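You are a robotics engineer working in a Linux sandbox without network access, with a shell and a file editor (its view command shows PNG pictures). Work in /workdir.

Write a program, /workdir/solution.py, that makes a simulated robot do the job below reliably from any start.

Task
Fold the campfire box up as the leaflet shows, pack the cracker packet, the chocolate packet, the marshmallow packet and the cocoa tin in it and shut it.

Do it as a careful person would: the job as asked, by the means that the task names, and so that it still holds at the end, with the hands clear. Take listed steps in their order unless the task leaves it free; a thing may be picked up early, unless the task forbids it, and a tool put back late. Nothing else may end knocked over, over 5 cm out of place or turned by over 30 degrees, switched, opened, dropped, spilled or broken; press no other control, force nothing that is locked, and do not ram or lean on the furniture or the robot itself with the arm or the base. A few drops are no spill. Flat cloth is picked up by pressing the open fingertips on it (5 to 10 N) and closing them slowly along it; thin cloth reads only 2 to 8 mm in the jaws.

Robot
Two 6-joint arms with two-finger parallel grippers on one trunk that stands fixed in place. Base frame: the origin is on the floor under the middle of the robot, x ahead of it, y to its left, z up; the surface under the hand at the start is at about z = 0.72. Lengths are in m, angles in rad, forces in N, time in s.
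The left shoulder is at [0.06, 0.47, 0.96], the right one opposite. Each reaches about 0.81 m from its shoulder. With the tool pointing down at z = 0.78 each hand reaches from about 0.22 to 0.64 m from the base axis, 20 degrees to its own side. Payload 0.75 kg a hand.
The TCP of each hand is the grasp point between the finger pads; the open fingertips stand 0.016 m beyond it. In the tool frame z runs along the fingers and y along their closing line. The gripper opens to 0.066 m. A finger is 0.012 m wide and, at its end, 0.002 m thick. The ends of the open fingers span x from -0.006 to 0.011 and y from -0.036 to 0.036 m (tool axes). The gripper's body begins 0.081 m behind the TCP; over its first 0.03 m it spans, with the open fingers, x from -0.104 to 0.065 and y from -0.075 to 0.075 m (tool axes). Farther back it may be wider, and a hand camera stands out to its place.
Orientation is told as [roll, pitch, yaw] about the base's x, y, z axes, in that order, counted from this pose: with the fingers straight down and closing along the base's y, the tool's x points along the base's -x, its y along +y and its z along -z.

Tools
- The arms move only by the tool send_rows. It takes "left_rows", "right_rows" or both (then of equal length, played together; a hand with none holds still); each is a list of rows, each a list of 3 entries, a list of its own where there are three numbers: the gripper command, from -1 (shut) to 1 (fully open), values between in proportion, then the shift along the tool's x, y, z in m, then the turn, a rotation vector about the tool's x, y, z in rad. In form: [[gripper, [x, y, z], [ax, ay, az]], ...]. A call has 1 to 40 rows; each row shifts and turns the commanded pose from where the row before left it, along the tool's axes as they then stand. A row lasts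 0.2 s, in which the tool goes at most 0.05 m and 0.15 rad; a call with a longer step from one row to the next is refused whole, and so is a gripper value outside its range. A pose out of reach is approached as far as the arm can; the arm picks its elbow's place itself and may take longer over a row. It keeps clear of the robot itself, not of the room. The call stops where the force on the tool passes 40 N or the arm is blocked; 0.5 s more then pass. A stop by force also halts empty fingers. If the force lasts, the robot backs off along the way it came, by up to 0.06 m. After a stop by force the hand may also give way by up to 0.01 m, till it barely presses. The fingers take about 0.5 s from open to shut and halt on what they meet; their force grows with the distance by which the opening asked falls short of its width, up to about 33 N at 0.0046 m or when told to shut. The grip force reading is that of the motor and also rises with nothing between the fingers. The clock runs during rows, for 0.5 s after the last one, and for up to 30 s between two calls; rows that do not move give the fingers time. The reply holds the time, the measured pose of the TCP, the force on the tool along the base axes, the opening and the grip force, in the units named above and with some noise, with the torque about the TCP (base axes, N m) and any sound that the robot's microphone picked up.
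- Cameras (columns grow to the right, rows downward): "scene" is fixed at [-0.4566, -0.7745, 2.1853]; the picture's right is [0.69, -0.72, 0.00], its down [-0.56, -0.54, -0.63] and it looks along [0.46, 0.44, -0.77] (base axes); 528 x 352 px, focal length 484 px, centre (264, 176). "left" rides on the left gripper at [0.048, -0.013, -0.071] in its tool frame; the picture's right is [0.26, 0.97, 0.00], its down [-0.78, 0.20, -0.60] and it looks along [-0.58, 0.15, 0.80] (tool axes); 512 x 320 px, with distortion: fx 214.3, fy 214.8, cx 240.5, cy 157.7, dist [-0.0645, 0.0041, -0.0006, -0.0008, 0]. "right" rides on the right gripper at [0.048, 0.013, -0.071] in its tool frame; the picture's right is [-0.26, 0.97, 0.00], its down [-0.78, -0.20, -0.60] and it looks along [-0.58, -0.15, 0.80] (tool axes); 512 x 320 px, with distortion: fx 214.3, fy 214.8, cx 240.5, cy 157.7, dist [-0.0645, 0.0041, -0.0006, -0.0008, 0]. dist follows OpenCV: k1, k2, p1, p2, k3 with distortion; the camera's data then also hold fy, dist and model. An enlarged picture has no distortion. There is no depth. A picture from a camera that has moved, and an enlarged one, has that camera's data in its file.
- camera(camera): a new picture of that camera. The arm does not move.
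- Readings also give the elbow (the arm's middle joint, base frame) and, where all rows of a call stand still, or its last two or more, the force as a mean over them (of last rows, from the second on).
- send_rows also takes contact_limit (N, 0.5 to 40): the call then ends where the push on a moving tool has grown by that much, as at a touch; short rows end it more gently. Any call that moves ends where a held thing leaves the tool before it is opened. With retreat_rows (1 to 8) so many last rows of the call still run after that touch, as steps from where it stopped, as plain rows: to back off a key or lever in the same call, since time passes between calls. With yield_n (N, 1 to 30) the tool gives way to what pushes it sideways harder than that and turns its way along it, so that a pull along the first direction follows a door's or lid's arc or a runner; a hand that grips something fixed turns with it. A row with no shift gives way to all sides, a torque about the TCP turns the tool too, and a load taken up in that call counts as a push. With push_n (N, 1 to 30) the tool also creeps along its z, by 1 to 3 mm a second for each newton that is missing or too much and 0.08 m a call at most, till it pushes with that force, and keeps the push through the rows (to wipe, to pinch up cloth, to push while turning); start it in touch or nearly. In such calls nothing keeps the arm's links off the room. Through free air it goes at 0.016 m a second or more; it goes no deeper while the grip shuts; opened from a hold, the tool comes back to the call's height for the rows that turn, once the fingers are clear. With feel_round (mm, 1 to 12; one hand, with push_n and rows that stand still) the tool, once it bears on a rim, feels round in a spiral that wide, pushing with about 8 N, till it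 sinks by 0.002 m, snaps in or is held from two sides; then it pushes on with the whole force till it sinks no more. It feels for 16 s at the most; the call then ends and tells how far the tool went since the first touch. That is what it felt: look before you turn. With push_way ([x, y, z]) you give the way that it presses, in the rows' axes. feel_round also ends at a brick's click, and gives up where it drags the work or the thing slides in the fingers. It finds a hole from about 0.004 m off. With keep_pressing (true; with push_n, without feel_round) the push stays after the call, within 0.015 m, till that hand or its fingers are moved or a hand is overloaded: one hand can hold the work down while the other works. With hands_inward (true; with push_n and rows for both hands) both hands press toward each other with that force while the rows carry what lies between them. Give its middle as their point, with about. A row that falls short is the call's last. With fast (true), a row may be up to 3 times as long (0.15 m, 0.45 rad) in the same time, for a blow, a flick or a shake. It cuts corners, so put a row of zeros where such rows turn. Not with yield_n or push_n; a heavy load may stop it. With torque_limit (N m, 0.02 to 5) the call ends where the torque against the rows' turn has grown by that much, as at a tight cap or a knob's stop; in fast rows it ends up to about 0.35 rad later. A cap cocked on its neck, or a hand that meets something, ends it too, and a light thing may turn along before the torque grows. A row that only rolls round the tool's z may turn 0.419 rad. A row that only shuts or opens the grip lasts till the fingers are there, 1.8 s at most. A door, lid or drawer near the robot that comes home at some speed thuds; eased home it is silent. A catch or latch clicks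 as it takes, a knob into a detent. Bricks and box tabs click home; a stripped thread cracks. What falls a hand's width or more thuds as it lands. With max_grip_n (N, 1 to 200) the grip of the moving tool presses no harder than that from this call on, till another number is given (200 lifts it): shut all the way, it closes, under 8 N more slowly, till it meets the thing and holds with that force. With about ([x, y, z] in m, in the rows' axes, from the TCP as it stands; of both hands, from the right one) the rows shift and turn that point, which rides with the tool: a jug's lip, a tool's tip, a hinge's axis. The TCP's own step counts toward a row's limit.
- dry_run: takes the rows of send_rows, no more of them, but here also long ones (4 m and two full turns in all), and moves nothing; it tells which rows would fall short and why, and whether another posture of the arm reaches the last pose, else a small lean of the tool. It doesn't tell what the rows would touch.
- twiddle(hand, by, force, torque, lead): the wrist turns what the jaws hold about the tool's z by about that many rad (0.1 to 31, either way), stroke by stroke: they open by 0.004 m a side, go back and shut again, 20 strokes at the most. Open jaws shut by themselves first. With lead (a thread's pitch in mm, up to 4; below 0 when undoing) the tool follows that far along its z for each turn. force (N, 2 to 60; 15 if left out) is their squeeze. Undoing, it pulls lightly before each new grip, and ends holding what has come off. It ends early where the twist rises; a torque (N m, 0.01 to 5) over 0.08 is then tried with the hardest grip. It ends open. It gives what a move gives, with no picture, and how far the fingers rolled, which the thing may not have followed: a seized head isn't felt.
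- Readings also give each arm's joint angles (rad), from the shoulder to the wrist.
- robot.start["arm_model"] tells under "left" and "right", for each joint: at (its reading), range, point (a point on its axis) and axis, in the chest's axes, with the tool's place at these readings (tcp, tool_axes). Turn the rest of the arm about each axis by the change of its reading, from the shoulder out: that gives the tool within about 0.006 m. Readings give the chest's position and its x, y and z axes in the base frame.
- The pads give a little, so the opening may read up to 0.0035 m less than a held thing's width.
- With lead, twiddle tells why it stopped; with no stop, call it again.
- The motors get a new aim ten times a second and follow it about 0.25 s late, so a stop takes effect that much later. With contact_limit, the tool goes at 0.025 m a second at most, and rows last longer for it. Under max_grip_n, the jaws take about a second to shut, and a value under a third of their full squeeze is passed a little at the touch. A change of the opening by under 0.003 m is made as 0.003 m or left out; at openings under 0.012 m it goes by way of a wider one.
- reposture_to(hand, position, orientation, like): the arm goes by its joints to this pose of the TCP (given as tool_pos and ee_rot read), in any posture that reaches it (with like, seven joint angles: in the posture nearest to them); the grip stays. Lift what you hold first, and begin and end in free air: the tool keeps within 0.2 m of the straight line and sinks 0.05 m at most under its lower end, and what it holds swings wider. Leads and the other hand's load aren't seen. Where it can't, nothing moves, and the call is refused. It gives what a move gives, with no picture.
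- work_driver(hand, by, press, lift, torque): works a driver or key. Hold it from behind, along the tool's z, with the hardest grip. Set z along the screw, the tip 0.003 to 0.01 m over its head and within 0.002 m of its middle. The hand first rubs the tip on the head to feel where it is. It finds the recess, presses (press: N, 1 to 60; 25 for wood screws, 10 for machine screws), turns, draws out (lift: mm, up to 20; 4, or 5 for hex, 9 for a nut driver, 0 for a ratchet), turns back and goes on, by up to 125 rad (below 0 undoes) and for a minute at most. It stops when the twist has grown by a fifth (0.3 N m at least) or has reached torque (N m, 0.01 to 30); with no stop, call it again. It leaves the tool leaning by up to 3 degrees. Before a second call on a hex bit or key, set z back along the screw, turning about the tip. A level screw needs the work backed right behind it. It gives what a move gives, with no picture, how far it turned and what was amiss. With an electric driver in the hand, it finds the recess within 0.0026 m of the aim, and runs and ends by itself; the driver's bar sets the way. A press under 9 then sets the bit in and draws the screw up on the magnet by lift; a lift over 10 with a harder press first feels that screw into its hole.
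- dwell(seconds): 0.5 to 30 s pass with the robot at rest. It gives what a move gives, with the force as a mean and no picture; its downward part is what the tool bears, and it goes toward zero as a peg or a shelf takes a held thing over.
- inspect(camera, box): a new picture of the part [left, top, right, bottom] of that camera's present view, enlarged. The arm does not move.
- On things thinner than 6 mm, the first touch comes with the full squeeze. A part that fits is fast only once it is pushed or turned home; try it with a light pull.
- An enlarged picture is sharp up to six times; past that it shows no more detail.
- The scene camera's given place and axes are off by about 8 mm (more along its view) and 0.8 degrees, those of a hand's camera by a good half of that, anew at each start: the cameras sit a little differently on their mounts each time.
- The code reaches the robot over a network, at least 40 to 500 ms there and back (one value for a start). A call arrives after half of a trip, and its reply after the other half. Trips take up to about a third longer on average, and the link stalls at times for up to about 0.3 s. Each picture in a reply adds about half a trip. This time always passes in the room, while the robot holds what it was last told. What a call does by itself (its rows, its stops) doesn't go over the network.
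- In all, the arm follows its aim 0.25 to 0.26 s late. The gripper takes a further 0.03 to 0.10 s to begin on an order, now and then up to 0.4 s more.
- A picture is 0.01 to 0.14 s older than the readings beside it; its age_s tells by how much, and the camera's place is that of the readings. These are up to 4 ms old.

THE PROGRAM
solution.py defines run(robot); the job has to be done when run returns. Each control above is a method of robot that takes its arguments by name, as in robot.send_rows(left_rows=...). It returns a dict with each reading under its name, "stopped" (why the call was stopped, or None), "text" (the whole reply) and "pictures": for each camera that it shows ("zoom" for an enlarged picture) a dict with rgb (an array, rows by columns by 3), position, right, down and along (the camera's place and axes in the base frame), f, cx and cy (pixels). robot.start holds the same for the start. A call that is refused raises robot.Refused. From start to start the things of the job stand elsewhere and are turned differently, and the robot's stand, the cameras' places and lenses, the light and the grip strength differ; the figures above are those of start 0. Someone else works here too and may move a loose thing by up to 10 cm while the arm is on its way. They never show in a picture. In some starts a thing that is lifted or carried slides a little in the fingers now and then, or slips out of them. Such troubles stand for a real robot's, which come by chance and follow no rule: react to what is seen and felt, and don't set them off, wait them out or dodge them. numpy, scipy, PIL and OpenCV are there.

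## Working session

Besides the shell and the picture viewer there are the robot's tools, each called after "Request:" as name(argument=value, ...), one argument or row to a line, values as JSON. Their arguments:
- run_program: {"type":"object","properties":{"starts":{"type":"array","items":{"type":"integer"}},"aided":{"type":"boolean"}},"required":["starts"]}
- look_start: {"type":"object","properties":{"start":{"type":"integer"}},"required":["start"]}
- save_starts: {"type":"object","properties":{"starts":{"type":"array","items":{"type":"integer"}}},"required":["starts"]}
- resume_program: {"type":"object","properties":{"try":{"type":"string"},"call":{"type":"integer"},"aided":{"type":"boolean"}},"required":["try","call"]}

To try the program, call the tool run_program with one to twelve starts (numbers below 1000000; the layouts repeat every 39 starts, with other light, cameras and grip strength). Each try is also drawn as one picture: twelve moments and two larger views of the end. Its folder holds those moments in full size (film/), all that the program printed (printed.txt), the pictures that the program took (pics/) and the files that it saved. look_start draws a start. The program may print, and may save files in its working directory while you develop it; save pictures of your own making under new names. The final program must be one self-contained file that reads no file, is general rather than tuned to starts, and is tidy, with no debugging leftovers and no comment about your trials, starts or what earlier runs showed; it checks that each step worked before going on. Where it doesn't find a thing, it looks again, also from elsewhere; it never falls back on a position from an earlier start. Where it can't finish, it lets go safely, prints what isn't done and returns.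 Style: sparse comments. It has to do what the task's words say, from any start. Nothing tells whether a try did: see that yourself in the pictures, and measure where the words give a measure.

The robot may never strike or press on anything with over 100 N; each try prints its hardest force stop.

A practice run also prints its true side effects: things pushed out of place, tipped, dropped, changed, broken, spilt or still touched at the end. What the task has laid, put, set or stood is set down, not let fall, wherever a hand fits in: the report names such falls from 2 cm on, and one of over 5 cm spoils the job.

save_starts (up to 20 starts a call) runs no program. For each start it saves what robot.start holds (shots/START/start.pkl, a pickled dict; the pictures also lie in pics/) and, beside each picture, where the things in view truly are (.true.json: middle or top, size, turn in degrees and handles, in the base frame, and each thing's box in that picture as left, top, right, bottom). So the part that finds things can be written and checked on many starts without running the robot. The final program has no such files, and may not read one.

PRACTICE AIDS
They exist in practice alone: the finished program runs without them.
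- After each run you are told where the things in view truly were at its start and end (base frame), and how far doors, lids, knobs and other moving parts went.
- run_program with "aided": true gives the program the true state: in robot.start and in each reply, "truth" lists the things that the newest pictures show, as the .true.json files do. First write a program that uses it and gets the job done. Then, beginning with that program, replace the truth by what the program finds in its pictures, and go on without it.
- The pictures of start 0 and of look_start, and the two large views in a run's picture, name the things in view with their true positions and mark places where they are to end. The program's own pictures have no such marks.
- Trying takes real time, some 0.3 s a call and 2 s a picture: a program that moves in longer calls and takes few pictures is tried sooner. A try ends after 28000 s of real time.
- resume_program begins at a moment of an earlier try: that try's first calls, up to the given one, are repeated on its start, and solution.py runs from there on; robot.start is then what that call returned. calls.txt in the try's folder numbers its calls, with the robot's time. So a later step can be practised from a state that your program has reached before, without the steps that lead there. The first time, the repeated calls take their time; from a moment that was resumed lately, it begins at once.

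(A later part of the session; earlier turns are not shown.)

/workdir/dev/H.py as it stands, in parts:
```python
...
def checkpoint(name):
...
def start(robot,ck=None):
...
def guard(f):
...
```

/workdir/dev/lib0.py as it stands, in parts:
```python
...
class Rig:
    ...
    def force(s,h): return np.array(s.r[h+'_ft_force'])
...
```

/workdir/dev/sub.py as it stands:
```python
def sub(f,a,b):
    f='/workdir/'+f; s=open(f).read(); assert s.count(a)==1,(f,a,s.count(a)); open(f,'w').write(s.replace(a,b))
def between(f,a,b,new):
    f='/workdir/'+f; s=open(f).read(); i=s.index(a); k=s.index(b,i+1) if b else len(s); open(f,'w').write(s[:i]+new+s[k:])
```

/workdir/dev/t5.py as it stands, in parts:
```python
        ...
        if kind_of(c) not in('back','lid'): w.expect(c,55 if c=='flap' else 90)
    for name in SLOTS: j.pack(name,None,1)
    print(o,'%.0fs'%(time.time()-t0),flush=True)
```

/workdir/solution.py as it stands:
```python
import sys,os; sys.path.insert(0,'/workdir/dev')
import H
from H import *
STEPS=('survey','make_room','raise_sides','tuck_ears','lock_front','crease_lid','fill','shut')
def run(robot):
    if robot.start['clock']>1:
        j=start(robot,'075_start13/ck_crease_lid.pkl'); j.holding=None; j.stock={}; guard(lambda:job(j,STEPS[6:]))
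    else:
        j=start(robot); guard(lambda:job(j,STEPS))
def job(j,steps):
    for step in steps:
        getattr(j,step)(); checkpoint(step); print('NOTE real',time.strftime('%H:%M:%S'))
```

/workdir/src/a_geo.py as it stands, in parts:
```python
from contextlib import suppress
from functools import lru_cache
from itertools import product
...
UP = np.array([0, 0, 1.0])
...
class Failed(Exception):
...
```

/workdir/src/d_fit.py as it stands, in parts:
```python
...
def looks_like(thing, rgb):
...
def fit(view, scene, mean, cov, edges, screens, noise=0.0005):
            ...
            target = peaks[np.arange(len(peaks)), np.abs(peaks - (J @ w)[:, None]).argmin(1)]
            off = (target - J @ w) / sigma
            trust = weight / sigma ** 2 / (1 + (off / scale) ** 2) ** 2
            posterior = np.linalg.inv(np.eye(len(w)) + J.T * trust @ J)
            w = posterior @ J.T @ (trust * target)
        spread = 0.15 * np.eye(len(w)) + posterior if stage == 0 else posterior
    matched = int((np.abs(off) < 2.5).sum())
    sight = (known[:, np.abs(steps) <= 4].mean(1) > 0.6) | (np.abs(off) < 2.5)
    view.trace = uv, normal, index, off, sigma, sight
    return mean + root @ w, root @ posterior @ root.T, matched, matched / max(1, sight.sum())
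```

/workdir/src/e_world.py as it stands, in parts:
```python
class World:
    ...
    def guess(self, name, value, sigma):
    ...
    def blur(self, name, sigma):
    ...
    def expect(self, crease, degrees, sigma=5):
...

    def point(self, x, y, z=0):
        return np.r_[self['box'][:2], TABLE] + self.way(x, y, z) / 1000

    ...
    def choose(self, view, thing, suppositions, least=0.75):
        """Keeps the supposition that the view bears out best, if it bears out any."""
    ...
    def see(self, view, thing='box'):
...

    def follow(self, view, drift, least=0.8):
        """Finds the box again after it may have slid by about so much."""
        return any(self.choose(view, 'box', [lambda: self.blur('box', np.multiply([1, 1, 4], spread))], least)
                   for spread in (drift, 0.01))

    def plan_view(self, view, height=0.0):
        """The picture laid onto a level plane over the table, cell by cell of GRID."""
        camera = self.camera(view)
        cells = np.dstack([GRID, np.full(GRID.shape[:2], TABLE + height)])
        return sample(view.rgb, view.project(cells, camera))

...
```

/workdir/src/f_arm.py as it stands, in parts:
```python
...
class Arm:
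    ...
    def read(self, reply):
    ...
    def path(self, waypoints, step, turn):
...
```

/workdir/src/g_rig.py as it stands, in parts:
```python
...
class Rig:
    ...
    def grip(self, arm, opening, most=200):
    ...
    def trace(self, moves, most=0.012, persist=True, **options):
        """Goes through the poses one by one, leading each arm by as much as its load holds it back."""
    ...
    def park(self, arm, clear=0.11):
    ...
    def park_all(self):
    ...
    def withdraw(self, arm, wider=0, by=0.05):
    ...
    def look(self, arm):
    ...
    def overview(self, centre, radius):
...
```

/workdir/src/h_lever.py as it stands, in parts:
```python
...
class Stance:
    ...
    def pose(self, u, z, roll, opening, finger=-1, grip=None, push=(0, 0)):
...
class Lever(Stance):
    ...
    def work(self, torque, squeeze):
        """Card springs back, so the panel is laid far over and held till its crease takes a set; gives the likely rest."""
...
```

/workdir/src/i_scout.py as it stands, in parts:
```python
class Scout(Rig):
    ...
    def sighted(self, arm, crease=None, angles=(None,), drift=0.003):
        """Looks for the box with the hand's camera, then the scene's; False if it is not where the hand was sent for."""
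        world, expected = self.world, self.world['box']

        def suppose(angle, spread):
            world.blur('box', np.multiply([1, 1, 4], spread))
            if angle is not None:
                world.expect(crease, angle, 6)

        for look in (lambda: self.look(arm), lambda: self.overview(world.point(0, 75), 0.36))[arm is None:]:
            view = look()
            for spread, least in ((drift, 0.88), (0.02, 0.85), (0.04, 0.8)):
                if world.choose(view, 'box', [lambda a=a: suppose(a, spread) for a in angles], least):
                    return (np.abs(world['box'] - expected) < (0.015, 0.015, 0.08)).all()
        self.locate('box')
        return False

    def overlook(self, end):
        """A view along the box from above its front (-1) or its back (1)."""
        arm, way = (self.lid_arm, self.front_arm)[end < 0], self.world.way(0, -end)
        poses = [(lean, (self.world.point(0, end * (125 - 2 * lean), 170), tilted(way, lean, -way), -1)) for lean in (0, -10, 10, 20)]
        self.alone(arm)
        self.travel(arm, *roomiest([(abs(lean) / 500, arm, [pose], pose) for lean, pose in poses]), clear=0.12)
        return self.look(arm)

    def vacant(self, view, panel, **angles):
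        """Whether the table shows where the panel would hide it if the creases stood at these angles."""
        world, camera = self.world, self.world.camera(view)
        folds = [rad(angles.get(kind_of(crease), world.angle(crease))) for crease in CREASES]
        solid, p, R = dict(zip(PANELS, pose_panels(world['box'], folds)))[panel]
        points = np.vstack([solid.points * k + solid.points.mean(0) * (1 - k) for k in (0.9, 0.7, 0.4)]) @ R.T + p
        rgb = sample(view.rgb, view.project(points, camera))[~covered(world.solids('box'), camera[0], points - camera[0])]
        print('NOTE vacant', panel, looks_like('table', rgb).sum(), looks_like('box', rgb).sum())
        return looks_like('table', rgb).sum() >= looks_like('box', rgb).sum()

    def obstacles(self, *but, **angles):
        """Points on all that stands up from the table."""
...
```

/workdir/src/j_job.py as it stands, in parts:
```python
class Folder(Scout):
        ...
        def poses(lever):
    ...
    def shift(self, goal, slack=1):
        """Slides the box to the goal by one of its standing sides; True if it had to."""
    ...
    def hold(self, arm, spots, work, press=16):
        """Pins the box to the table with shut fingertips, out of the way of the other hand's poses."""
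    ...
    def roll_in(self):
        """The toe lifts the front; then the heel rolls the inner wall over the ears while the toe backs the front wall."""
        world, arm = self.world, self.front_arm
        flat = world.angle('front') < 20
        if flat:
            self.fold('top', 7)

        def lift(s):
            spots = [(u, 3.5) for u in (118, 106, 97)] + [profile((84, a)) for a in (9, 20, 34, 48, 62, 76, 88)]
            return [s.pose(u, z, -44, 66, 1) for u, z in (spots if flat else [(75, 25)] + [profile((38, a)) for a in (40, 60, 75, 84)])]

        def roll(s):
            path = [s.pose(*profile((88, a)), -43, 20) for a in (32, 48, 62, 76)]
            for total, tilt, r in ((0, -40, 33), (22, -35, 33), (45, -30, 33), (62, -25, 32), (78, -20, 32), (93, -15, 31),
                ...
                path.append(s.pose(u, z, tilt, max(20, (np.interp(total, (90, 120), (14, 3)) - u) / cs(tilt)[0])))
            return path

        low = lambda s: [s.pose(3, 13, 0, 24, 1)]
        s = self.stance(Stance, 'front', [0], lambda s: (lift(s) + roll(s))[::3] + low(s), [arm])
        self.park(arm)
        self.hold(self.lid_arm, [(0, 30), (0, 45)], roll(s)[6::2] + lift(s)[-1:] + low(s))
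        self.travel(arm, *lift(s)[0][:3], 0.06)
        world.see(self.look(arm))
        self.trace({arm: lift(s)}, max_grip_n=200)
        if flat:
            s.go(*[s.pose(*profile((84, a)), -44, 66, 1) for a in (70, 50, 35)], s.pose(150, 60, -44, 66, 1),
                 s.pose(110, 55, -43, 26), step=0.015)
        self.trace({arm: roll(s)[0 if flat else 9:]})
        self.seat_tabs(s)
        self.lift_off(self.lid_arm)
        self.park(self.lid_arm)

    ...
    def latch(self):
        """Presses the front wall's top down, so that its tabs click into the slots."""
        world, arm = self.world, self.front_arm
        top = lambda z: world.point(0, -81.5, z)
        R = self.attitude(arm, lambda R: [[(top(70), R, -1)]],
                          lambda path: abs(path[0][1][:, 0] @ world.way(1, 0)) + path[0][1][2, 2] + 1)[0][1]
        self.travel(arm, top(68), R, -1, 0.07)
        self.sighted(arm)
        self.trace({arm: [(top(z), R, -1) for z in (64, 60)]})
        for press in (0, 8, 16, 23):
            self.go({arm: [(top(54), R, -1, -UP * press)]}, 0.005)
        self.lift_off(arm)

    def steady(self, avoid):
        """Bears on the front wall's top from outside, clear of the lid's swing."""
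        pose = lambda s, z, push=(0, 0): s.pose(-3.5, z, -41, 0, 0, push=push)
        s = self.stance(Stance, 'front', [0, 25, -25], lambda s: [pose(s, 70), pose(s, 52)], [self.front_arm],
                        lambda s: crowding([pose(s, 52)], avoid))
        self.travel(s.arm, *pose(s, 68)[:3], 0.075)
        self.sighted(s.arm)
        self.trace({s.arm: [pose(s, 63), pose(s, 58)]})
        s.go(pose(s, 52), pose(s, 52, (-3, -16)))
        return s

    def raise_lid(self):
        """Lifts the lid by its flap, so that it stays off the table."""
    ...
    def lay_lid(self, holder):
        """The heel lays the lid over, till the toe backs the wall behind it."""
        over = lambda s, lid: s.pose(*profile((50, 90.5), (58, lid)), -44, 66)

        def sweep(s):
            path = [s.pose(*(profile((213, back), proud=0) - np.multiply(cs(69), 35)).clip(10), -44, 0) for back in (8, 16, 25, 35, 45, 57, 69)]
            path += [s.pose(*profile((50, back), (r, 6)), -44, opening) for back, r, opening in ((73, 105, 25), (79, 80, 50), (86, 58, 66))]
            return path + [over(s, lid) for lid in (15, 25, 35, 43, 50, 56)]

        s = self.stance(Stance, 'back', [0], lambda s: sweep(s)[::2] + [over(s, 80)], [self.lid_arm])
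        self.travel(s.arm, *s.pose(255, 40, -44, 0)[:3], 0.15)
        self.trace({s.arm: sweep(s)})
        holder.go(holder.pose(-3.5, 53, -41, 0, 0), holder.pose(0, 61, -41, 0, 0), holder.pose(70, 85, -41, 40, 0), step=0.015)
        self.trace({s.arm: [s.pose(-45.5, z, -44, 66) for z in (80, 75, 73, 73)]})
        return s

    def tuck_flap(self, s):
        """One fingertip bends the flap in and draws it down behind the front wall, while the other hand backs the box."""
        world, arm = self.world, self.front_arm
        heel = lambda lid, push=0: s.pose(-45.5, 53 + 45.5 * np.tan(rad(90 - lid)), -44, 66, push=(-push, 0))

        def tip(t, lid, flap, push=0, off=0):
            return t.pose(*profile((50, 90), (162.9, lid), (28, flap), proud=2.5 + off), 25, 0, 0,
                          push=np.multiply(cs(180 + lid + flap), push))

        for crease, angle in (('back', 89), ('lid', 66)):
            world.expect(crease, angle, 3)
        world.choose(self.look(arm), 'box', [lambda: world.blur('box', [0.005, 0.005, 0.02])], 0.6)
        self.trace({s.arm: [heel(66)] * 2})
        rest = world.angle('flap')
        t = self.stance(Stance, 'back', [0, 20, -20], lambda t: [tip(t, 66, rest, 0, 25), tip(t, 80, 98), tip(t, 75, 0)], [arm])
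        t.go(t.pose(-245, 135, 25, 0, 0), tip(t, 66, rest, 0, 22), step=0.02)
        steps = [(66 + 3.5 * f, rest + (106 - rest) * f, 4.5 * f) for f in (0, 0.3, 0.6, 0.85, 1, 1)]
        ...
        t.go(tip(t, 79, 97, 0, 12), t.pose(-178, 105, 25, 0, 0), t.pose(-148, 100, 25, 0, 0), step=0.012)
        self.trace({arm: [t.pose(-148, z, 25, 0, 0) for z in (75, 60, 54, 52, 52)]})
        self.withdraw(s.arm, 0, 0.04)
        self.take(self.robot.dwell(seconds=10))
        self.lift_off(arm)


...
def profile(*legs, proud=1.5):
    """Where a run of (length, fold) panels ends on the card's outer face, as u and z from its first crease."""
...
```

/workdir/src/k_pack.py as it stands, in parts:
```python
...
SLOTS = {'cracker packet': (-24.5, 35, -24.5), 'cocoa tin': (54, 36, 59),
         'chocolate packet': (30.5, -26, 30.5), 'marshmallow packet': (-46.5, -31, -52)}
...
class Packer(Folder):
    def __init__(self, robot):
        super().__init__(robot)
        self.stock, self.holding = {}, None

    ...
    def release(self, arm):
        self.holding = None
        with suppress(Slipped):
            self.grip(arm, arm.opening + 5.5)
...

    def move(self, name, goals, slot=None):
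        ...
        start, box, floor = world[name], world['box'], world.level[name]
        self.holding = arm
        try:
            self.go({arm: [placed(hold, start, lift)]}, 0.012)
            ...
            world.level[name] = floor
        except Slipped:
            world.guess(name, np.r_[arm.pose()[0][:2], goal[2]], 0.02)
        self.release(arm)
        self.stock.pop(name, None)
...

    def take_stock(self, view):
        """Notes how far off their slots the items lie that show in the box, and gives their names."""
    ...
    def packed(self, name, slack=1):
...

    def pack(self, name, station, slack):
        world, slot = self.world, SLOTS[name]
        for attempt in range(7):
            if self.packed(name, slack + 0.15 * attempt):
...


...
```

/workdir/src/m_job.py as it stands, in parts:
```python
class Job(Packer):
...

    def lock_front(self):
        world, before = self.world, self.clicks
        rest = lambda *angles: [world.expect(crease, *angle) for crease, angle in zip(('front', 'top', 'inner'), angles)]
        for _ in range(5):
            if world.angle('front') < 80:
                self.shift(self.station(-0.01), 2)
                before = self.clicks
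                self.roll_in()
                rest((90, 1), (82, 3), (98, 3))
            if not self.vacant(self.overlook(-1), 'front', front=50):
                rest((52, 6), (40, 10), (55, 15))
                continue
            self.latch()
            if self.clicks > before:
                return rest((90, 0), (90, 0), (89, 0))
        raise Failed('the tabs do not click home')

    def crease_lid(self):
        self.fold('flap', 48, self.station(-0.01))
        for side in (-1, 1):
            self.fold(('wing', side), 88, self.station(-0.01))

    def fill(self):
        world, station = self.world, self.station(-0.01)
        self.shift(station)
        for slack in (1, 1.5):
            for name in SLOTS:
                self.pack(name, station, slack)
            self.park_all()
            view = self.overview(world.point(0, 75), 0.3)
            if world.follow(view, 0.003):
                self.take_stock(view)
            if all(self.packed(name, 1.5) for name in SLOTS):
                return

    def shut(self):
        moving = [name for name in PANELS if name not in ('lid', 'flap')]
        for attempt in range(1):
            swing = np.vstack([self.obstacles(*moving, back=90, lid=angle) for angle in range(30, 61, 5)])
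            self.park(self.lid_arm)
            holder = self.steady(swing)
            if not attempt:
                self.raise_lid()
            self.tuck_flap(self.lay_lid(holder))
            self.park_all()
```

```bash
cd /workdir; python - <<'E'
import sys; sys.path.insert(0,'/workdir/dev')
from sub import *
sub('src/j_job.py',"pose = lambda s, z, push=(0, 0): s.pose(-3.5, z, -41, 0, 0, push=push)","pose = lambda s, z, push=(0, 0): s.pose(-3.5, z, -38, 0, 0, push=push)")
sub('src/j_job.py',"s.go(pose(s, 52), pose(s, 52, (-3, -16)))","s.go(pose(s, 52), pose(s, 52, (-2, -12)))")
sub('src/j_job.py',"over = lambda s, lid: s.pose(*profile((50, 90.5), (58, lid)), -44, 66)","over = lambda s, lid: s.pose(*profile((50, 90.5), (min(58, 43 / cs(lid)[1]), lid)), -44, 66)")
sub('src/j_job.py',"for lid in (15, 25, 35, 43, 50, 56)]","for lid in (15, 25, 35, 43, 50, 56, 60)]")
sub('src/j_job.py',"""        holder.go(holder.pose(-3.5, 53, -41, 0, 0), holder.pose(0, 61, -41, 0, 0), holder.pose(70, 85, -41, 40, 0), step=0.015)
        self.trace({s.arm: [s.pose(-45.5, z, -44, 66) for z in (80, 75, 73, 73)]})
""","""        self.trace({holder.arm: [holder.pose(u, z, -38, 0, 0) for u, z in ((-3.5, 54), (-3.5, 59), (4, 63), (30, 70))]})
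        holder.go(holder.pose(70, 85, -38, 40, 0), step=0.015)
        self.trace({s.arm: [s.pose(-45, z, -44, 66) for z in (75, 73, 73)]})
""")
E
sed -i "s/j=start(robot,'075_start13\/ck_crease_lid.pkl').*/j=start(robot,'078_start13\/ck_fill.pkl'); guard(lambda:job(j,STEPS[7:]))/" solution.py
```

```text
(no output)
```

Request:
resume_program(
  try="078_start13",
  call=861,
  aided=true,
)

```text
start 13: the program ran to its end; ended at 1889 s after 64 calls; force stops 0; side effects: none; picture: runs/079_start13/film.png
truly, at the start (base frame, m): campfire box middle [0.466, 0.004, 0.721], turned -3.0 degrees; cracker packet middle [0.642, -0.325, 0.734], turned 53.0 degrees; campfire box inside top [0.466, 0.006, 0.723], turned -3.0 degrees; chocolate packet middle [0.383, -0.306, 0.729], turned -78.0 degrees; marshmallow packet middle [0.656, 0.338, 0.734], turned -101.0 degrees; cocoa tin middle [0.354, 0.445, 0.734], turned -46.0 degrees; campfire box left front ear middle [0.344, -0.102, 0.721], turned to -0.0 degrees (shut 90.0, open 0.0); campfire box inner wall middle [0.457, -0.164, 0.721], turned to -0.0 degrees (shut 90.0, open 0.0); campfire box wall top middle [0.459, -0.136, 0.721], turned to -0.0 degrees (shut 90.0, open 0.0); campfire box front wall middle [0.46, -0.107, 0.721], turned to -0.0 degrees (shut 90.0, open 0.0); campfire box left back ear middle [0.356, 0.122, 0.721], turned to 0.0 degrees (shut 90.0, open 0.0); campfire box left side middle [0.35, 0.01, 0.721], turned to 0.0 degrees (shut 90.0, open 0.0); campfire box left lid wing middle [0.372, 0.231, 0.721], turned to 0.0 degrees (shut 90.0, open 0.0); campfire box right front ear middle [0.577, -0.114, 0.721], turned to -0.0 degrees (shut 90.0, open 0.0); campfire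 box back wall middle [0.472, 0.116, 0.721], turned to -0.0 degrees (shut 90.0, open 0.0); campfire box lid middle [0.478, 0.222, 0.721], turned to 0.0 degrees (shut 90.0, open 0.0)
truly, at the end (base frame, m): campfire box middle [0.395, -0.021, 0.721], turned 0.0 degrees; cracker packet middle [0.368, 0.015, 0.737], turned 3.0 degrees; campfire box inside top [0.395, -0.019, 0.723], turned 0.0 degrees; chocolate packet middle [0.43, -0.048, 0.732], turned 1.0 degrees; marshmallow packet middle [0.345, -0.051, 0.737], turned 179.0 degrees; cocoa tin middle [0.453, 0.012, 0.737], turned -102.0 degrees
truly, parts that move: campfire box left front ear turns from 90 (shut) to 0 (open) degrees: -0 at the start, -0 to -0 on the way, -0 at the end; campfire box inner wall turns from 90 (shut) to 0 (open) degrees: -0 at the start, -0 to 89.4 on the way, 89.3 at the end; campfire box wall top turns from 90 (shut) to 0 (open) degrees: -0 at the start, -0 to 89.9 on the way, 89.9 at the end; campfire box front wall turns from 90 (shut) to 0 (open) degrees: -0 at the start, -0 to 90.6 on the way, 89.4 at the end; campfire box left back ear turns from 90 (shut) to 0 (open) degrees: 0 at the start, 0 to 90.1 on the way, 89.4 at the end; campfire box left side turns from 90 (shut) to 0 (open) degrees: 0 at the start, 0 to 89.9 on the way, 89.6 at the end; campfire box left lid wing turns from 90 (shut) to 0 (open) degrees: 0 at the start, 0 to 89.1 on the way, 88.8 at the end; campfire box right front ear turns from 90 (shut) to 0 (open) degrees: -0 at the start, -0 to 90.6 on the way, 90.6 at the end
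```

```bash
cd /workdir; cat runs/079_start13/out.txt | sed -E 's/ (lbe|rbe|ls|rs|lfe|rfe|fw|iw|wt|front|top|inner)=[-0-9]+//g' | sed -n '/^#886/,$p' | cut -c1-220
```

```text
#886 1828 trace l A[-22.5 105.3 -43.9] B[24.9 59.7] o65.8 S0 F[6 -3 3] T-0.09 bw=90 l=26 llw=89 rlw=95 b[-4 -1 -0]  
#887 1829 trace l A[-31.5 100.3 -43.8] B[16.0 54.7] o65.8 S0 F[7 -3 4] T-0.15 bw=90 l=35 llw=89 rlw=95 b[-4 -1 -0]  
#888 1830 trace l A[-38.8 95.3 -44.0] B[8.5 49.6] o65.8 S0 F[7 -3 4] T-0.13 bw=90 l=44 lf=50 llw=89 rlw=95 b[-4 -1 -0]  
#889 1831 trace l A[-43.6 90.2 -44.3] B[3.5 44.2] o65.8 S0 F[6 -2 5] T-0.15 bw=90 l=50 lf=50 llw=89 rlw=95 b[-4 -1 -0]  
#890 1832 trace l A[-44.1 82.5 -44.3] B[3.2 36.3] o66.1 S0 F[6 -3 7] T-0.01 bw=90 l=57 lf=50 llw=89 rlw=95 b[-4 -1 -0]  
#891 1833 trace l A[-44.2 78.5 -44.4] B[3.1 32.2] o66.1 S0 F[6 -3 7] T0.03 bw=90 l=60 lf=50 llw=89 rlw=95 b[-4 -1 -0]  
#892 1835 trace r[2 -83 56] e[1.7 0.7 0.6] F[1 1 -4] o0 bw=90 l=61 lf=50 llw=89 rlw=95 b[-4 -1 -0]  
#893 1836 trace r[-0 -84 58] e[0.7 -0.4 -1.6] F[5 4 -5] o0 bw=90 l=61 lf=50 llw=89 rlw=95 b[-4 -1 -0]  
#894 1837 trace r[0 -90 63] e[0.9 0.0 -2.0] F[5 5 -5] o0 bw=90 l=61 lf=50 llw=89 rlw=95 b[-4 -1 -0]  
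#895 1838 trace r[0 -116 71] e[1.3 0.5 -1.8] F[5 4 -5] o0 bw=90 l=61 lf=50 llw=89 rlw=95 b[-4 -1 -0]  
#896 1840 lay_lid r[1 -156 84] e[0.8 0.6 -1.8] F[6 3 -5] o40 bw=90 l=61 lf=50 llw=89 rlw=95 b[-4 -1 -0]  
#897 1841 trace l A[-46.6 76.6 -44.1] B[0.8 30.5] o66.1 S1 F[4 -6 5] T-0.00 bw=90 l=63 lf=50 llw=89 rlw=95 b[-4 -3 -0]  
#898 1842 trace l A[-46.2 75.1 -44.5] B[1.0 28.8] o66.1 S1 F[1 -2 5] T-0.06 bw=90 l=64 lf=50 rlw=95 b[-4 -3 -0]  
#899 1843 trace l A[-45.3 73.5 -44.5] B[1.8 27.2] o66.1 S1 F[-2 1 5] T0.10 bw=90 l=65 lf=50 rlw=95 b[-4 -3 -0]  
  VIEW 900 right ok n59 0.97 back=89 lid=66 flap=51 lw=88 rw=95 | bw=90 l=65 lf=50 rlw=95 b[-0 -3 -0]
#901 1844 trace l A[-43.4 72.9 -44.0] B[3.9 27.2] o65.8 S0 F[-4 6 -5] T-0.11 bw=90 l=64 lf=50 llw=89 rlw=95 b[-0 -3 -0]  
#902 1845 trace l A[-43.3 73.2 -44.2] B[3.8 27.3] o65.8 S0 F[-4 7 -4] T-0.13 bw=90 l=63 lf=50 llw=89 rlw=95 b[-0 -4 -0]  
#903 1848 tuck_flap r[2 -98 128] e[1.9 -0.2 -0.1] F[-6 -5 1] o0 bw=90 l=63 lf=50 llw=89 rlw=95 b[-0 -4 -0]  
#904 1849 trace r[2 -89 109] e[1.8 -0.3 0.4] F[-7 -5 3] o0 l A[-43.7 74.7 -43.9] B[3.7 29.0] o65.8 S0 F[1 -1 -5] T-0.03 bw=90 l=64 lf=60 llw=89 rlw=95 b[-0 -4 -0]  
#905 1850 trace r[3 -84 99] e[3.8 0.6 1.0] F[1 -2 4] o0 l A[-46.4 76.0 -44.2] B[0.9 29.9] o66.1 S1 F[0 3 -1] T0.10 bw=88 l=67 lf=72 llw=89 rlw=95 b[-0 -4 -0]  
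#906 1851 trace r[1 -82 88] e[4.1 -1.6 -0.8] F[-4 -7 3] o0 l A[-46.0 72.3 -44.3] B[1.3 26.1] o66.1 S1 F[2 3 5] T-0.09 bw=88 l=70 lf=82 llw=89 rlw=95 b[-1 -4 -1]  
#907 1852 trace r[-2 -73 85] e[2.2 0.5 0.0] F[-4 -7 3] o0 l A[-45.8 70.6 -44.2] B[1.4 24.8] o65.8 S0 F[8 -4 4] T-0.06 bw=87 l=73 lf=98 llw=89 rlw=95 b[-1 -4 -1]  
#908 1853 trace r[-1 -68 83] e[1.3 2.3 0.8] F[-6 -8 2] o0 l A[-46.7 70.6 -44.2] B[0.6 24.5] o66.1 S0 F[10 -6 5] T0.11 bw=86 l=74 lf=108 llw=89 rlw=95 b[-1 -4 -1]  
#909 1854 trace r[-2 -68 82] e[0.2 4.5 0.8] F[-3 -5 4] o0 l A[-47.0 70.7 -44.2] B[0.5 24.7] o66.1 S1 F[7 -4 1] T0.06 bw=85 l=75 lf=110 llw=89 rlw=95 b[-1 -5 -1]  
#910 1855 trace r[-4 -70 76] e[-3.1 5.9 1.6] F[2 -0 3] o0 l A[-47.2 70.5 -44.4] B[0.0 24.2] o66.1 S0 F[8 -5 5] T0.28 bw=86 l=75 lf=107 llw=89 rlw=95 b[-1 -5 -1]  
#911 1856 trace r[-3 -72 66] e[-5.1 7.8 0.5] F[1 -0 4] o0 l A[-47.3 67.4 -44.6] B[-0.3 20.9] o66.1 S0 F[6 -4 3] T0.15 bw=86 l=77 lf=105 llw=89 rlw=95 b[-1 -5 -1]  
#912 1857 trace r[-2 -75 59] e[-5.9 8.1 0.2] F[1 -0 3] o0 l A[-47.5 65.5 -44.7] B[-0.6 19.0] o66.1 S1 F[7 -4 6] T0.25 bw=86 l=79 lf=101 llw=89 rlw=95 b[-1 -5 -1]  
#913 1858 trace r[-1 -78 53] e[-6.5 7.9 0.0] F[1 -1 3] o0 l A[-47.5 63.7 -44.8] B[-0.6 17.1] o66.1 S0 F[6 -5 6] T0.21 bw=86 l=81 lf=98 llw=89 rlw=94 b[-1 -5 -1]  
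#914 1859 trace r[-1 -79 52] e[-6.8 6.8 -1.2] F[-5 -0 2] o0 l A[-46.4 62.7 -44.8] B[0.6 16.1] o66.1 S0 F[-0 -2 6] T0.03 bw=86 l=82 lf=95 llw=89 rlw=94 b[-1 -5 -1]  
#915 1861 tuck_flap r[1 -62 100] e[1.0 -0.5 -0.8] F[-7 -5 2] o0 bw=86 l=82 lf=92 llw=89 rlw=94 b[-1 -6 -1]  
#916 1863 trace r[1 -60 76] e[0.5 1.4 -0.3] F[-0 1 5] o0 bw=87 l=85 lf=91 llw=89 rlw=94 b[-1 -6 -1]  
#917 1864 trace r[1 -61 61] e[1.0 1.1 -0.4] F[1 1 4] o0 bw=87 l=90 lf=89 rlw=94 b[-1 -6 -1]  
#918 1865 trace r[0 -62 55] e[1.1 0.9 -0.3] F[1 0 4] o0 bw=88 l=93 lf=87 rlw=94 b[-1 -6 -1]  
#919 1866 trace r[0 -62 52] e[1.3 0.6 -0.8] F[3 1 4] o0 bw=88 l=94 lf=86 rlw=94 b[-1 -6 -1]  
#920 1866 trace r[-0 -62 52] e[1.2 -0.1 -1.6] F[-1 -1 1] o0 bw=88 l=94 lf=86 rlw=94 b[-1 -6 -1]  
#921 1868 withdraw l A[-18.3 89.1 -44.4] B[28.7 43.1] o65.8 S0 F[-4 6 -6] T0.03 bw=88 l=94 lf=86 rlw=94 b[-1 -6 -1]  
#923 1880 lift_off r[1 -62 70] e[1.9 -0.0 -1.2] F[-0 -0 -5] o0 bw=88 l=94 lf=86 rlw=94 b[-1 -6 -1]  
#924 1885 travel:park l[-84 596 211] e[-0.4 -0.7 1.4] F[5 2 -1] o66 bw=88 l=94 lf=86 llw=89 rlw=94 b[-1 -6 -1]  
#925 1889 travel:park r[114 -519 211] e[1.0 -1.2 0.5] F[8 -1 -1] o0  b[-1 -6 -1]  
CHECKPOINT shut 925
NOTE real 16:38:07
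```

View /workdir/runs/079_start13/film.png

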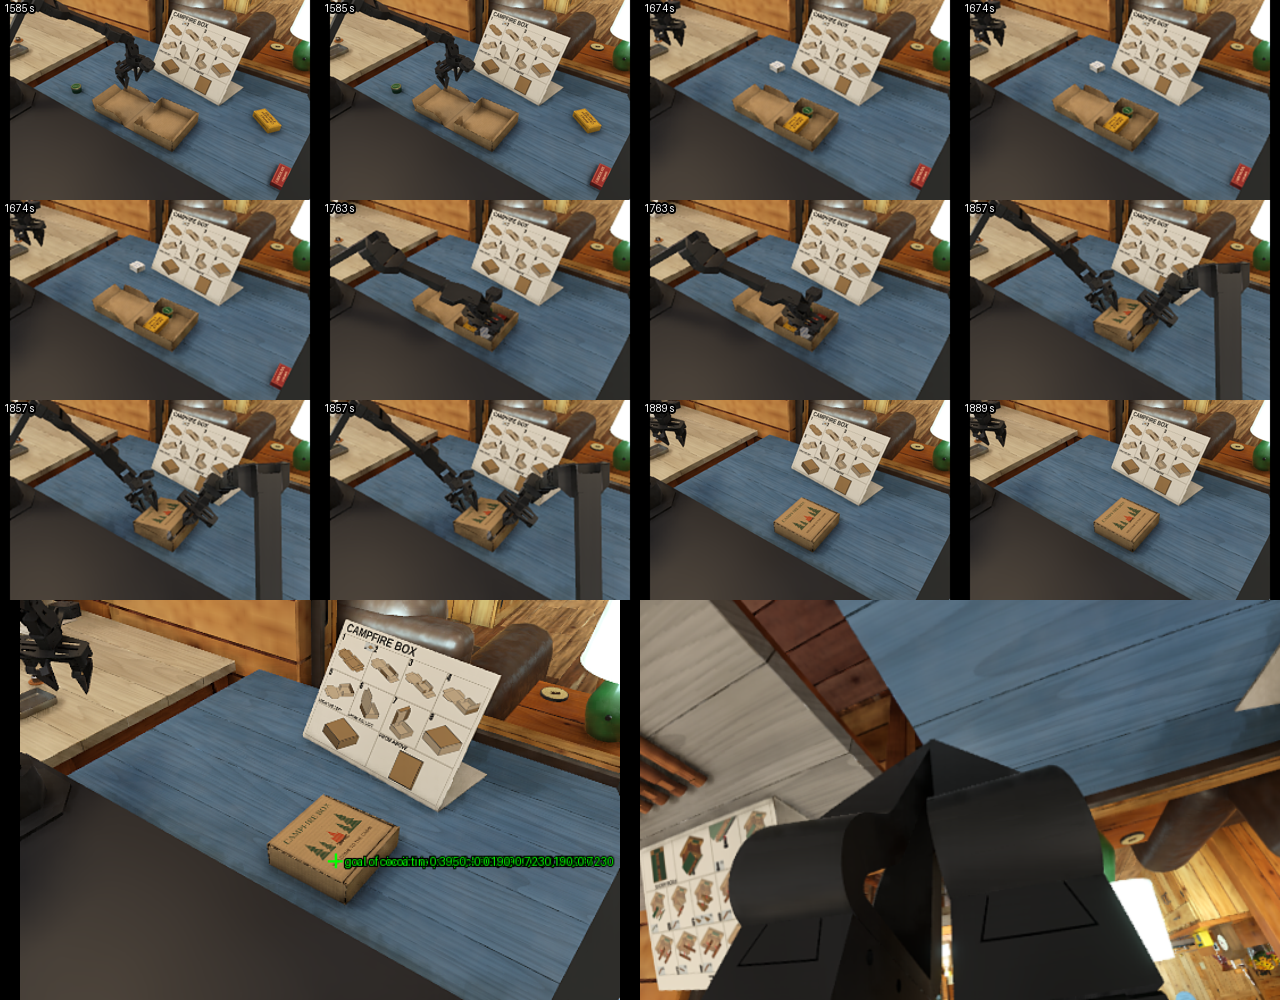

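```bash
cd /workdir; python - <<'E'
import sys; sys.path.insert(0,'/workdir/dev')
from sub import *
sub('src/j_job.py',"for z in (75, 60, 54, 52, 52)]","for z in (75, 61, 56, 54.5)]")
# checks
sub('src/i_scout.py',"    def overlook(self, end):",'''    def confirm(self, arm):
        if not self.sighted(arm):
            raise Failed('the box has moved')

    def overlook(self, end):''')
sub('src/j_job.py',"        world.see(self.look(arm))\n        self.trace({arm: lift(s)}","        self.confirm(arm)\n        self.trace({arm: lift(s)}")
sub('src/j_job.py',"        self.sighted(arm)\n        self.trace({arm: [(top(z)","        self.confirm(arm)\n        self.trace({arm: [(top(z)")
sub('src/j_job.py',"        self.sighted(s.arm)\n        self.trace({s.arm: [pose(s, 63)","        self.confirm(s.arm)\n        self.trace({s.arm: [pose(s, 63)")
sub('src/j_job.py',"        self.sighted(s.arm)\n        s.go(*poses(s)[:2]","        self.confirm(s.arm)\n        s.go(*poses(s)[:2]")
sub('src/j_job.py',"        flat = world.angle('front') < 20\n","        flat, curled = world.angle('front') < 25, world.angle('top') + world.angle('inner') > 50\n")
sub('src/j_job.py',"        if flat:\n            s.go(*[s.pose(*profile((84, a))","        if not curled:\n            s.go(*[s.pose(*profile((84, a))")
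sub('src/j_job.py',"roll(s)[0 if flat else 9:]","roll(s)[9 * curled:]")
sub('src/i_scout.py',"        print('NOTE vacant', panel, looks_like('table', rgb).sum(), looks_like('box', rgb).sum())","        print('NOTE vacant', panel, looks_like('table', rgb).sum(), looks_like('box', rgb).sum())  # dev")
sub('src/d_fit.py',"    view.trace = uv, normal, index, off, sigma, sight","    view.trace = uv, normal, index, off, sigma, sight  # dev")
# set down when the carry is interrupted
sub('src/k_pack.py',"        self.holding = arm\n","")
sub('src/k_pack.py',"        self.holding = None\n        with","        with")
sub('src/k_pack.py',"self.stock, self.holding = {}, None","self.stock = {}")
sub('src/k_pack.py',"""        except Slipped:
            world.guess(name, np.r_[arm.pose()[0][:2], goal[2]], 0.02)
""","""        except Failed as trouble:
            while not isinstance(trouble, Slipped) and arm.force[2] < 9 and arm.pose(arm.aim)[0][2] > hold[0][2] + 0.002:
                self.go({arm: [(arm.pose(arm.aim)[0] - UP * 0.005,)]})
            world.guess(name, np.r_[arm.pose()[0][:2], goal[2]], 0.02)
""")
sub('src/k_pack.py',"""    def pack(self, name, station, slack):
        world, slot = self.world, SLOTS[name]
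""","""    def pack(self, name, station):
        world, slot, slack = self.world, SLOTS[name], 1.6 if name in self.stock else 1
""")
sub('src/e_world.py',"    def point(self, x, y, z=0):",'''    def suppose(self, creases, angles, sigma, drift=0.0):
        self.blur('box', np.multiply([1, 1, 4], drift))
        for crease, angle in zip(creases, angles):
            self.expect(crease, angle, sigma)

    def point(self, x, y, z=0):''')
between('src/e_world.py',"    def follow(self","    def plan_view(",'''    def follow(self, view, drift, creases=(), states=((),), sigma=6, least=0.8):
        """Finds the box again after it may have slid, with these creases near one of these states."""
        return any(self.choose(view, 'box', [partial(self.suppose, creases, state, sigma, spread) for state in states], least)
                   for spread in (drift, 3 * drift))

''')
sub('src/a_geo.py',"from functools import lru_cache","from functools import lru_cache, partial")
between('src/i_scout.py',"        world, expected = self.world, self.world['box']","        for look in (","        world, expected, creases = self.world, self.world['box'], [crease] * (crease is not None)\n")
sub('src/i_scout.py',"[lambda a=a: suppose(a, spread) for a in angles]","[partial(world.suppose, creases, [a], 6, spread) for a in angles]")
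between('src/m_job.py',"    def lock_front(self):","    def crease_lid(self):",'''    def lock_front(self):
        world, creases = self.world, ('front', 'top', 'inner')
        for _ in range(4):
            if world.angle('front') < 80:
                self.shift(self.station(-0.01), 2)
                self.clicks = 0
                try:
                    self.roll_in()
                except Stopped:
                    self.let_go()
            view = self.overlook(-1)
            if self.vacant(view, 'front', front=50):
                world.suppose(creases, (90, 82, 98), 2)
                self.latch()
                if self.clicks:
                    return world.suppose(creases, (90, 90, 89), 0)
            elif not world.follow(view, 0.005, creases, [(3, 5, 8), (37, 3, 11), (52, 25, 25), (52, 50, 35), (52, 35, 60)], 7):
                world.suppose(creases, (52, 40, 50), 12)
        raise Failed('the tabs do not click home')

''')
between('src/m_job.py',"    def fill(self):",None,'''    def fill(self):
        world, station = self.world, self.station(-0.01)
        self.shift(station)
        for name in SLOTS:
            self.pack(name, station)
        self.park_all()
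        view = self.overview(world.point(0, 75), 0.3)
        if world.follow(view, 0.003):
            self.take_stock(view)
        if not all(self.packed(name, 2) for name in SLOTS):
            raise Failed('the things do not lie clear of the lid')

    def is_shut(self):
        world, flap = self.world, min(self.world.angle('flap'), 60)
        self.park_all()
        view = self.overview(world.point(0, 60), 0.3)
        states = [(89, 92, 87)] + [(*state, flap) for state in ((0, 0), (14, 0), (35, 8), (52, 25), (52, 42), (72, 52), (85, 70))]
        if not any(world.follow(view, drift, ('back', 'lid', 'flap'), states, 6, 0.88) for drift in (0.004, 0.025)):
            raise Failed('cannot make out the lid')
        return world.angle('back') + world.angle('lid') > 174

    def shut(self):
        world = self.world
        if self.is_shut():
            return
        if world.angle('back') < 20:
            self.shift(self.station(-0.01), 2)
            self.park_all()
        others = [name for name in PANELS if name not in ('lid', 'flap')]
        holder = self.steady(np.vstack([self.obstacles(*others, back=90, lid=angle) for angle in range(30, 66, 5)]))
        if world.angle('back') < 8:
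            self.raise_lid()
        self.tuck_flap(self.lay_lid(holder))
        if not self.is_shut():
            raise Failed('the lid does not stay shut')

    def let_go(self):
        """Takes both hands off the work."""
        for arm in list(self.out):
            with suppress(Failed):
                self.grip(arm, arm.opening + 10)
            with suppress(Failed):
                self.withdraw(arm)
        for arm in list(self.out) * 2:
            with suppress(Failed):
                if arm in self.out:
                    self.park(arm)

    def attempt(self, step):
        """Tries a step up to three times; gives what went wrong the last time, if anything."""
        for _ in range(3):
            try:
                return step(self)
            except (Failed, self.robot.Refused) as error:
                trouble = error
                print('NOTE trouble', step.__name__, repr(error))  # dev
            self.let_go()
            with suppress(Failed):
                self.sighted(None, drift=0.008)
        return trouble


STEPS = {'finding the things': Job.survey, 'making room': Job.make_room, 'raising the sides': Job.raise_sides,
         'turning the ears in': Job.tuck_ears, 'locking the front wall': Job.lock_front,
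         'creasing the wings and the flap': Job.crease_lid, 'packing': Job.fill, 'shutting the lid': Job.shut}
''')
open('/workdir/src/z_run.py','w').write('''def run(robot):
    job = Job(robot)
    for done, step in enumerate(STEPS.values()):
        trouble = job.attempt(step)
        if trouble:
            print(f'Stopped: {trouble}. Not done: {", ".join(list(STEPS)[done:])}.')
            return
    print('The box is folded, packed and shut.')
''')
E
sed -i 's/j.pack(name,None,1)/j.pack(name,None)/' dev/t5.py
cat > dev/build.py <<'E'
"""python dev/build.py final | dev [ck step]"""
import sys,glob
if sys.argv[1]=='final':
    parts=[''.join(l for l in open(f) if not l.rstrip().endswith('# dev')).strip('\n') for f in sorted(glob.glob('/workdir/src/[a-z]_*.py'))]
    out='\n\n\n'.join(parts)+'\n'
else:
    ck=sys.argv[2] if len(sys.argv)>2 else None; first=int(sys.argv[3]) if ck else 0; last=int(sys.argv[4]) if len(sys.argv)>4 else 8
    out=f'''import sys,os; sys.path.insert(0,'/workdir/dev')
import H
from H import *
def run(robot):
    resumed=robot.start['clock']>1
    j=start(robot,{ck!r} if resumed else None); guard(lambda:job(j,list(STEPS.values())[{first}*resumed:{last}]))
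def job(j,steps):
    for step in steps:
        trouble=j.attempt(step)
        if trouble: print('NOTE GAVE UP',step.__name__,trouble); return
        checkpoint(step.__name__); print('NOTE real',time.strftime('%H:%M:%S'),'clock',round(j.reply['clock']))
'''
open('/workdir/solution.py','w').write(out)
E
python dev/build.py final; python -c "import ast;ast.parse(open('/workdir/solution.py').read())"; wc solution.py; python -m pyflakes solution.py 2>&1 | head; python dev/build.py dev; python dev/t5.py "[2,3]"
cat dev/lay.py | head -20
```

```text
 1773 11005 88364 solution.py
python3.13: No module named pyflakes
 2 cra(0,0) cho(0,0) | r0@0.31 r-16@0.49 |  1s
 3 cra(0,20) mar(0,0) coc(0,0) | r-24@0.51 r24@0.35 | Pcho(-14,0)  1s
import pickle,json,glob,numpy as np,cv2,sys
sys.path.insert(0,'/workdir/dev')
HALF=[(0,-191),(86.5,-191),(89.5,-138),(93.5,-136),(95,-142.5),(130,-142.5),(140.3,-122.5),(141.7,-84),(141.7,84),(140.3,121.5),(130,141),(93,141),(93,146),(103,151),(112,161),(120,174),(129,189),(129,277),(87,293),(82.5,300),(70.5,341.5),(0,341.5)]
OUT=np.array(HALF+[(-x,y) for x,y in HALF[::-1]])/1000
def things(s):
    d={}
    for f in glob.glob(f'/workdir/shots/{s}/pics/*.true.json'):
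        t=json.load(open(f))
        for x in (t if isinstance(t,list) else t['things']): d[x['name']]=x
    return d
if __name__=='__main__':
    S=200; im=np.full((7*150,6*250,3),255,np.uint8)
    for s in range(39):
        d=things(s); ox,oy=250*(s%6),150*(s//6)
        px=lambda P:np.int32(np.c_[ox+125-P[:,1]*S,oy+148-(P[:,0]-0.08)*S])
        cv2.rectangle(im,(ox,oy),(ox+250,oy+150),(200,200,200))
        for x in (0.17,0.37,0.6): cv2.polylines(im,[px(np.array([[x,-.6],[x,.6]]))],False,(220,220,220))
        cv2.polylines(im,[px(np.array([[.1,0],[.8,0]]))],False,(220,220,220))
        for n,c in (('campfire box',(60,120,170)),('cracker packet',(0,190,220)),('chocolate packet',(0,0,200)),('marshmallow packet',(120,120,120)),('cocoa tin',(0,130,0))):
            if n not in d: continue
```

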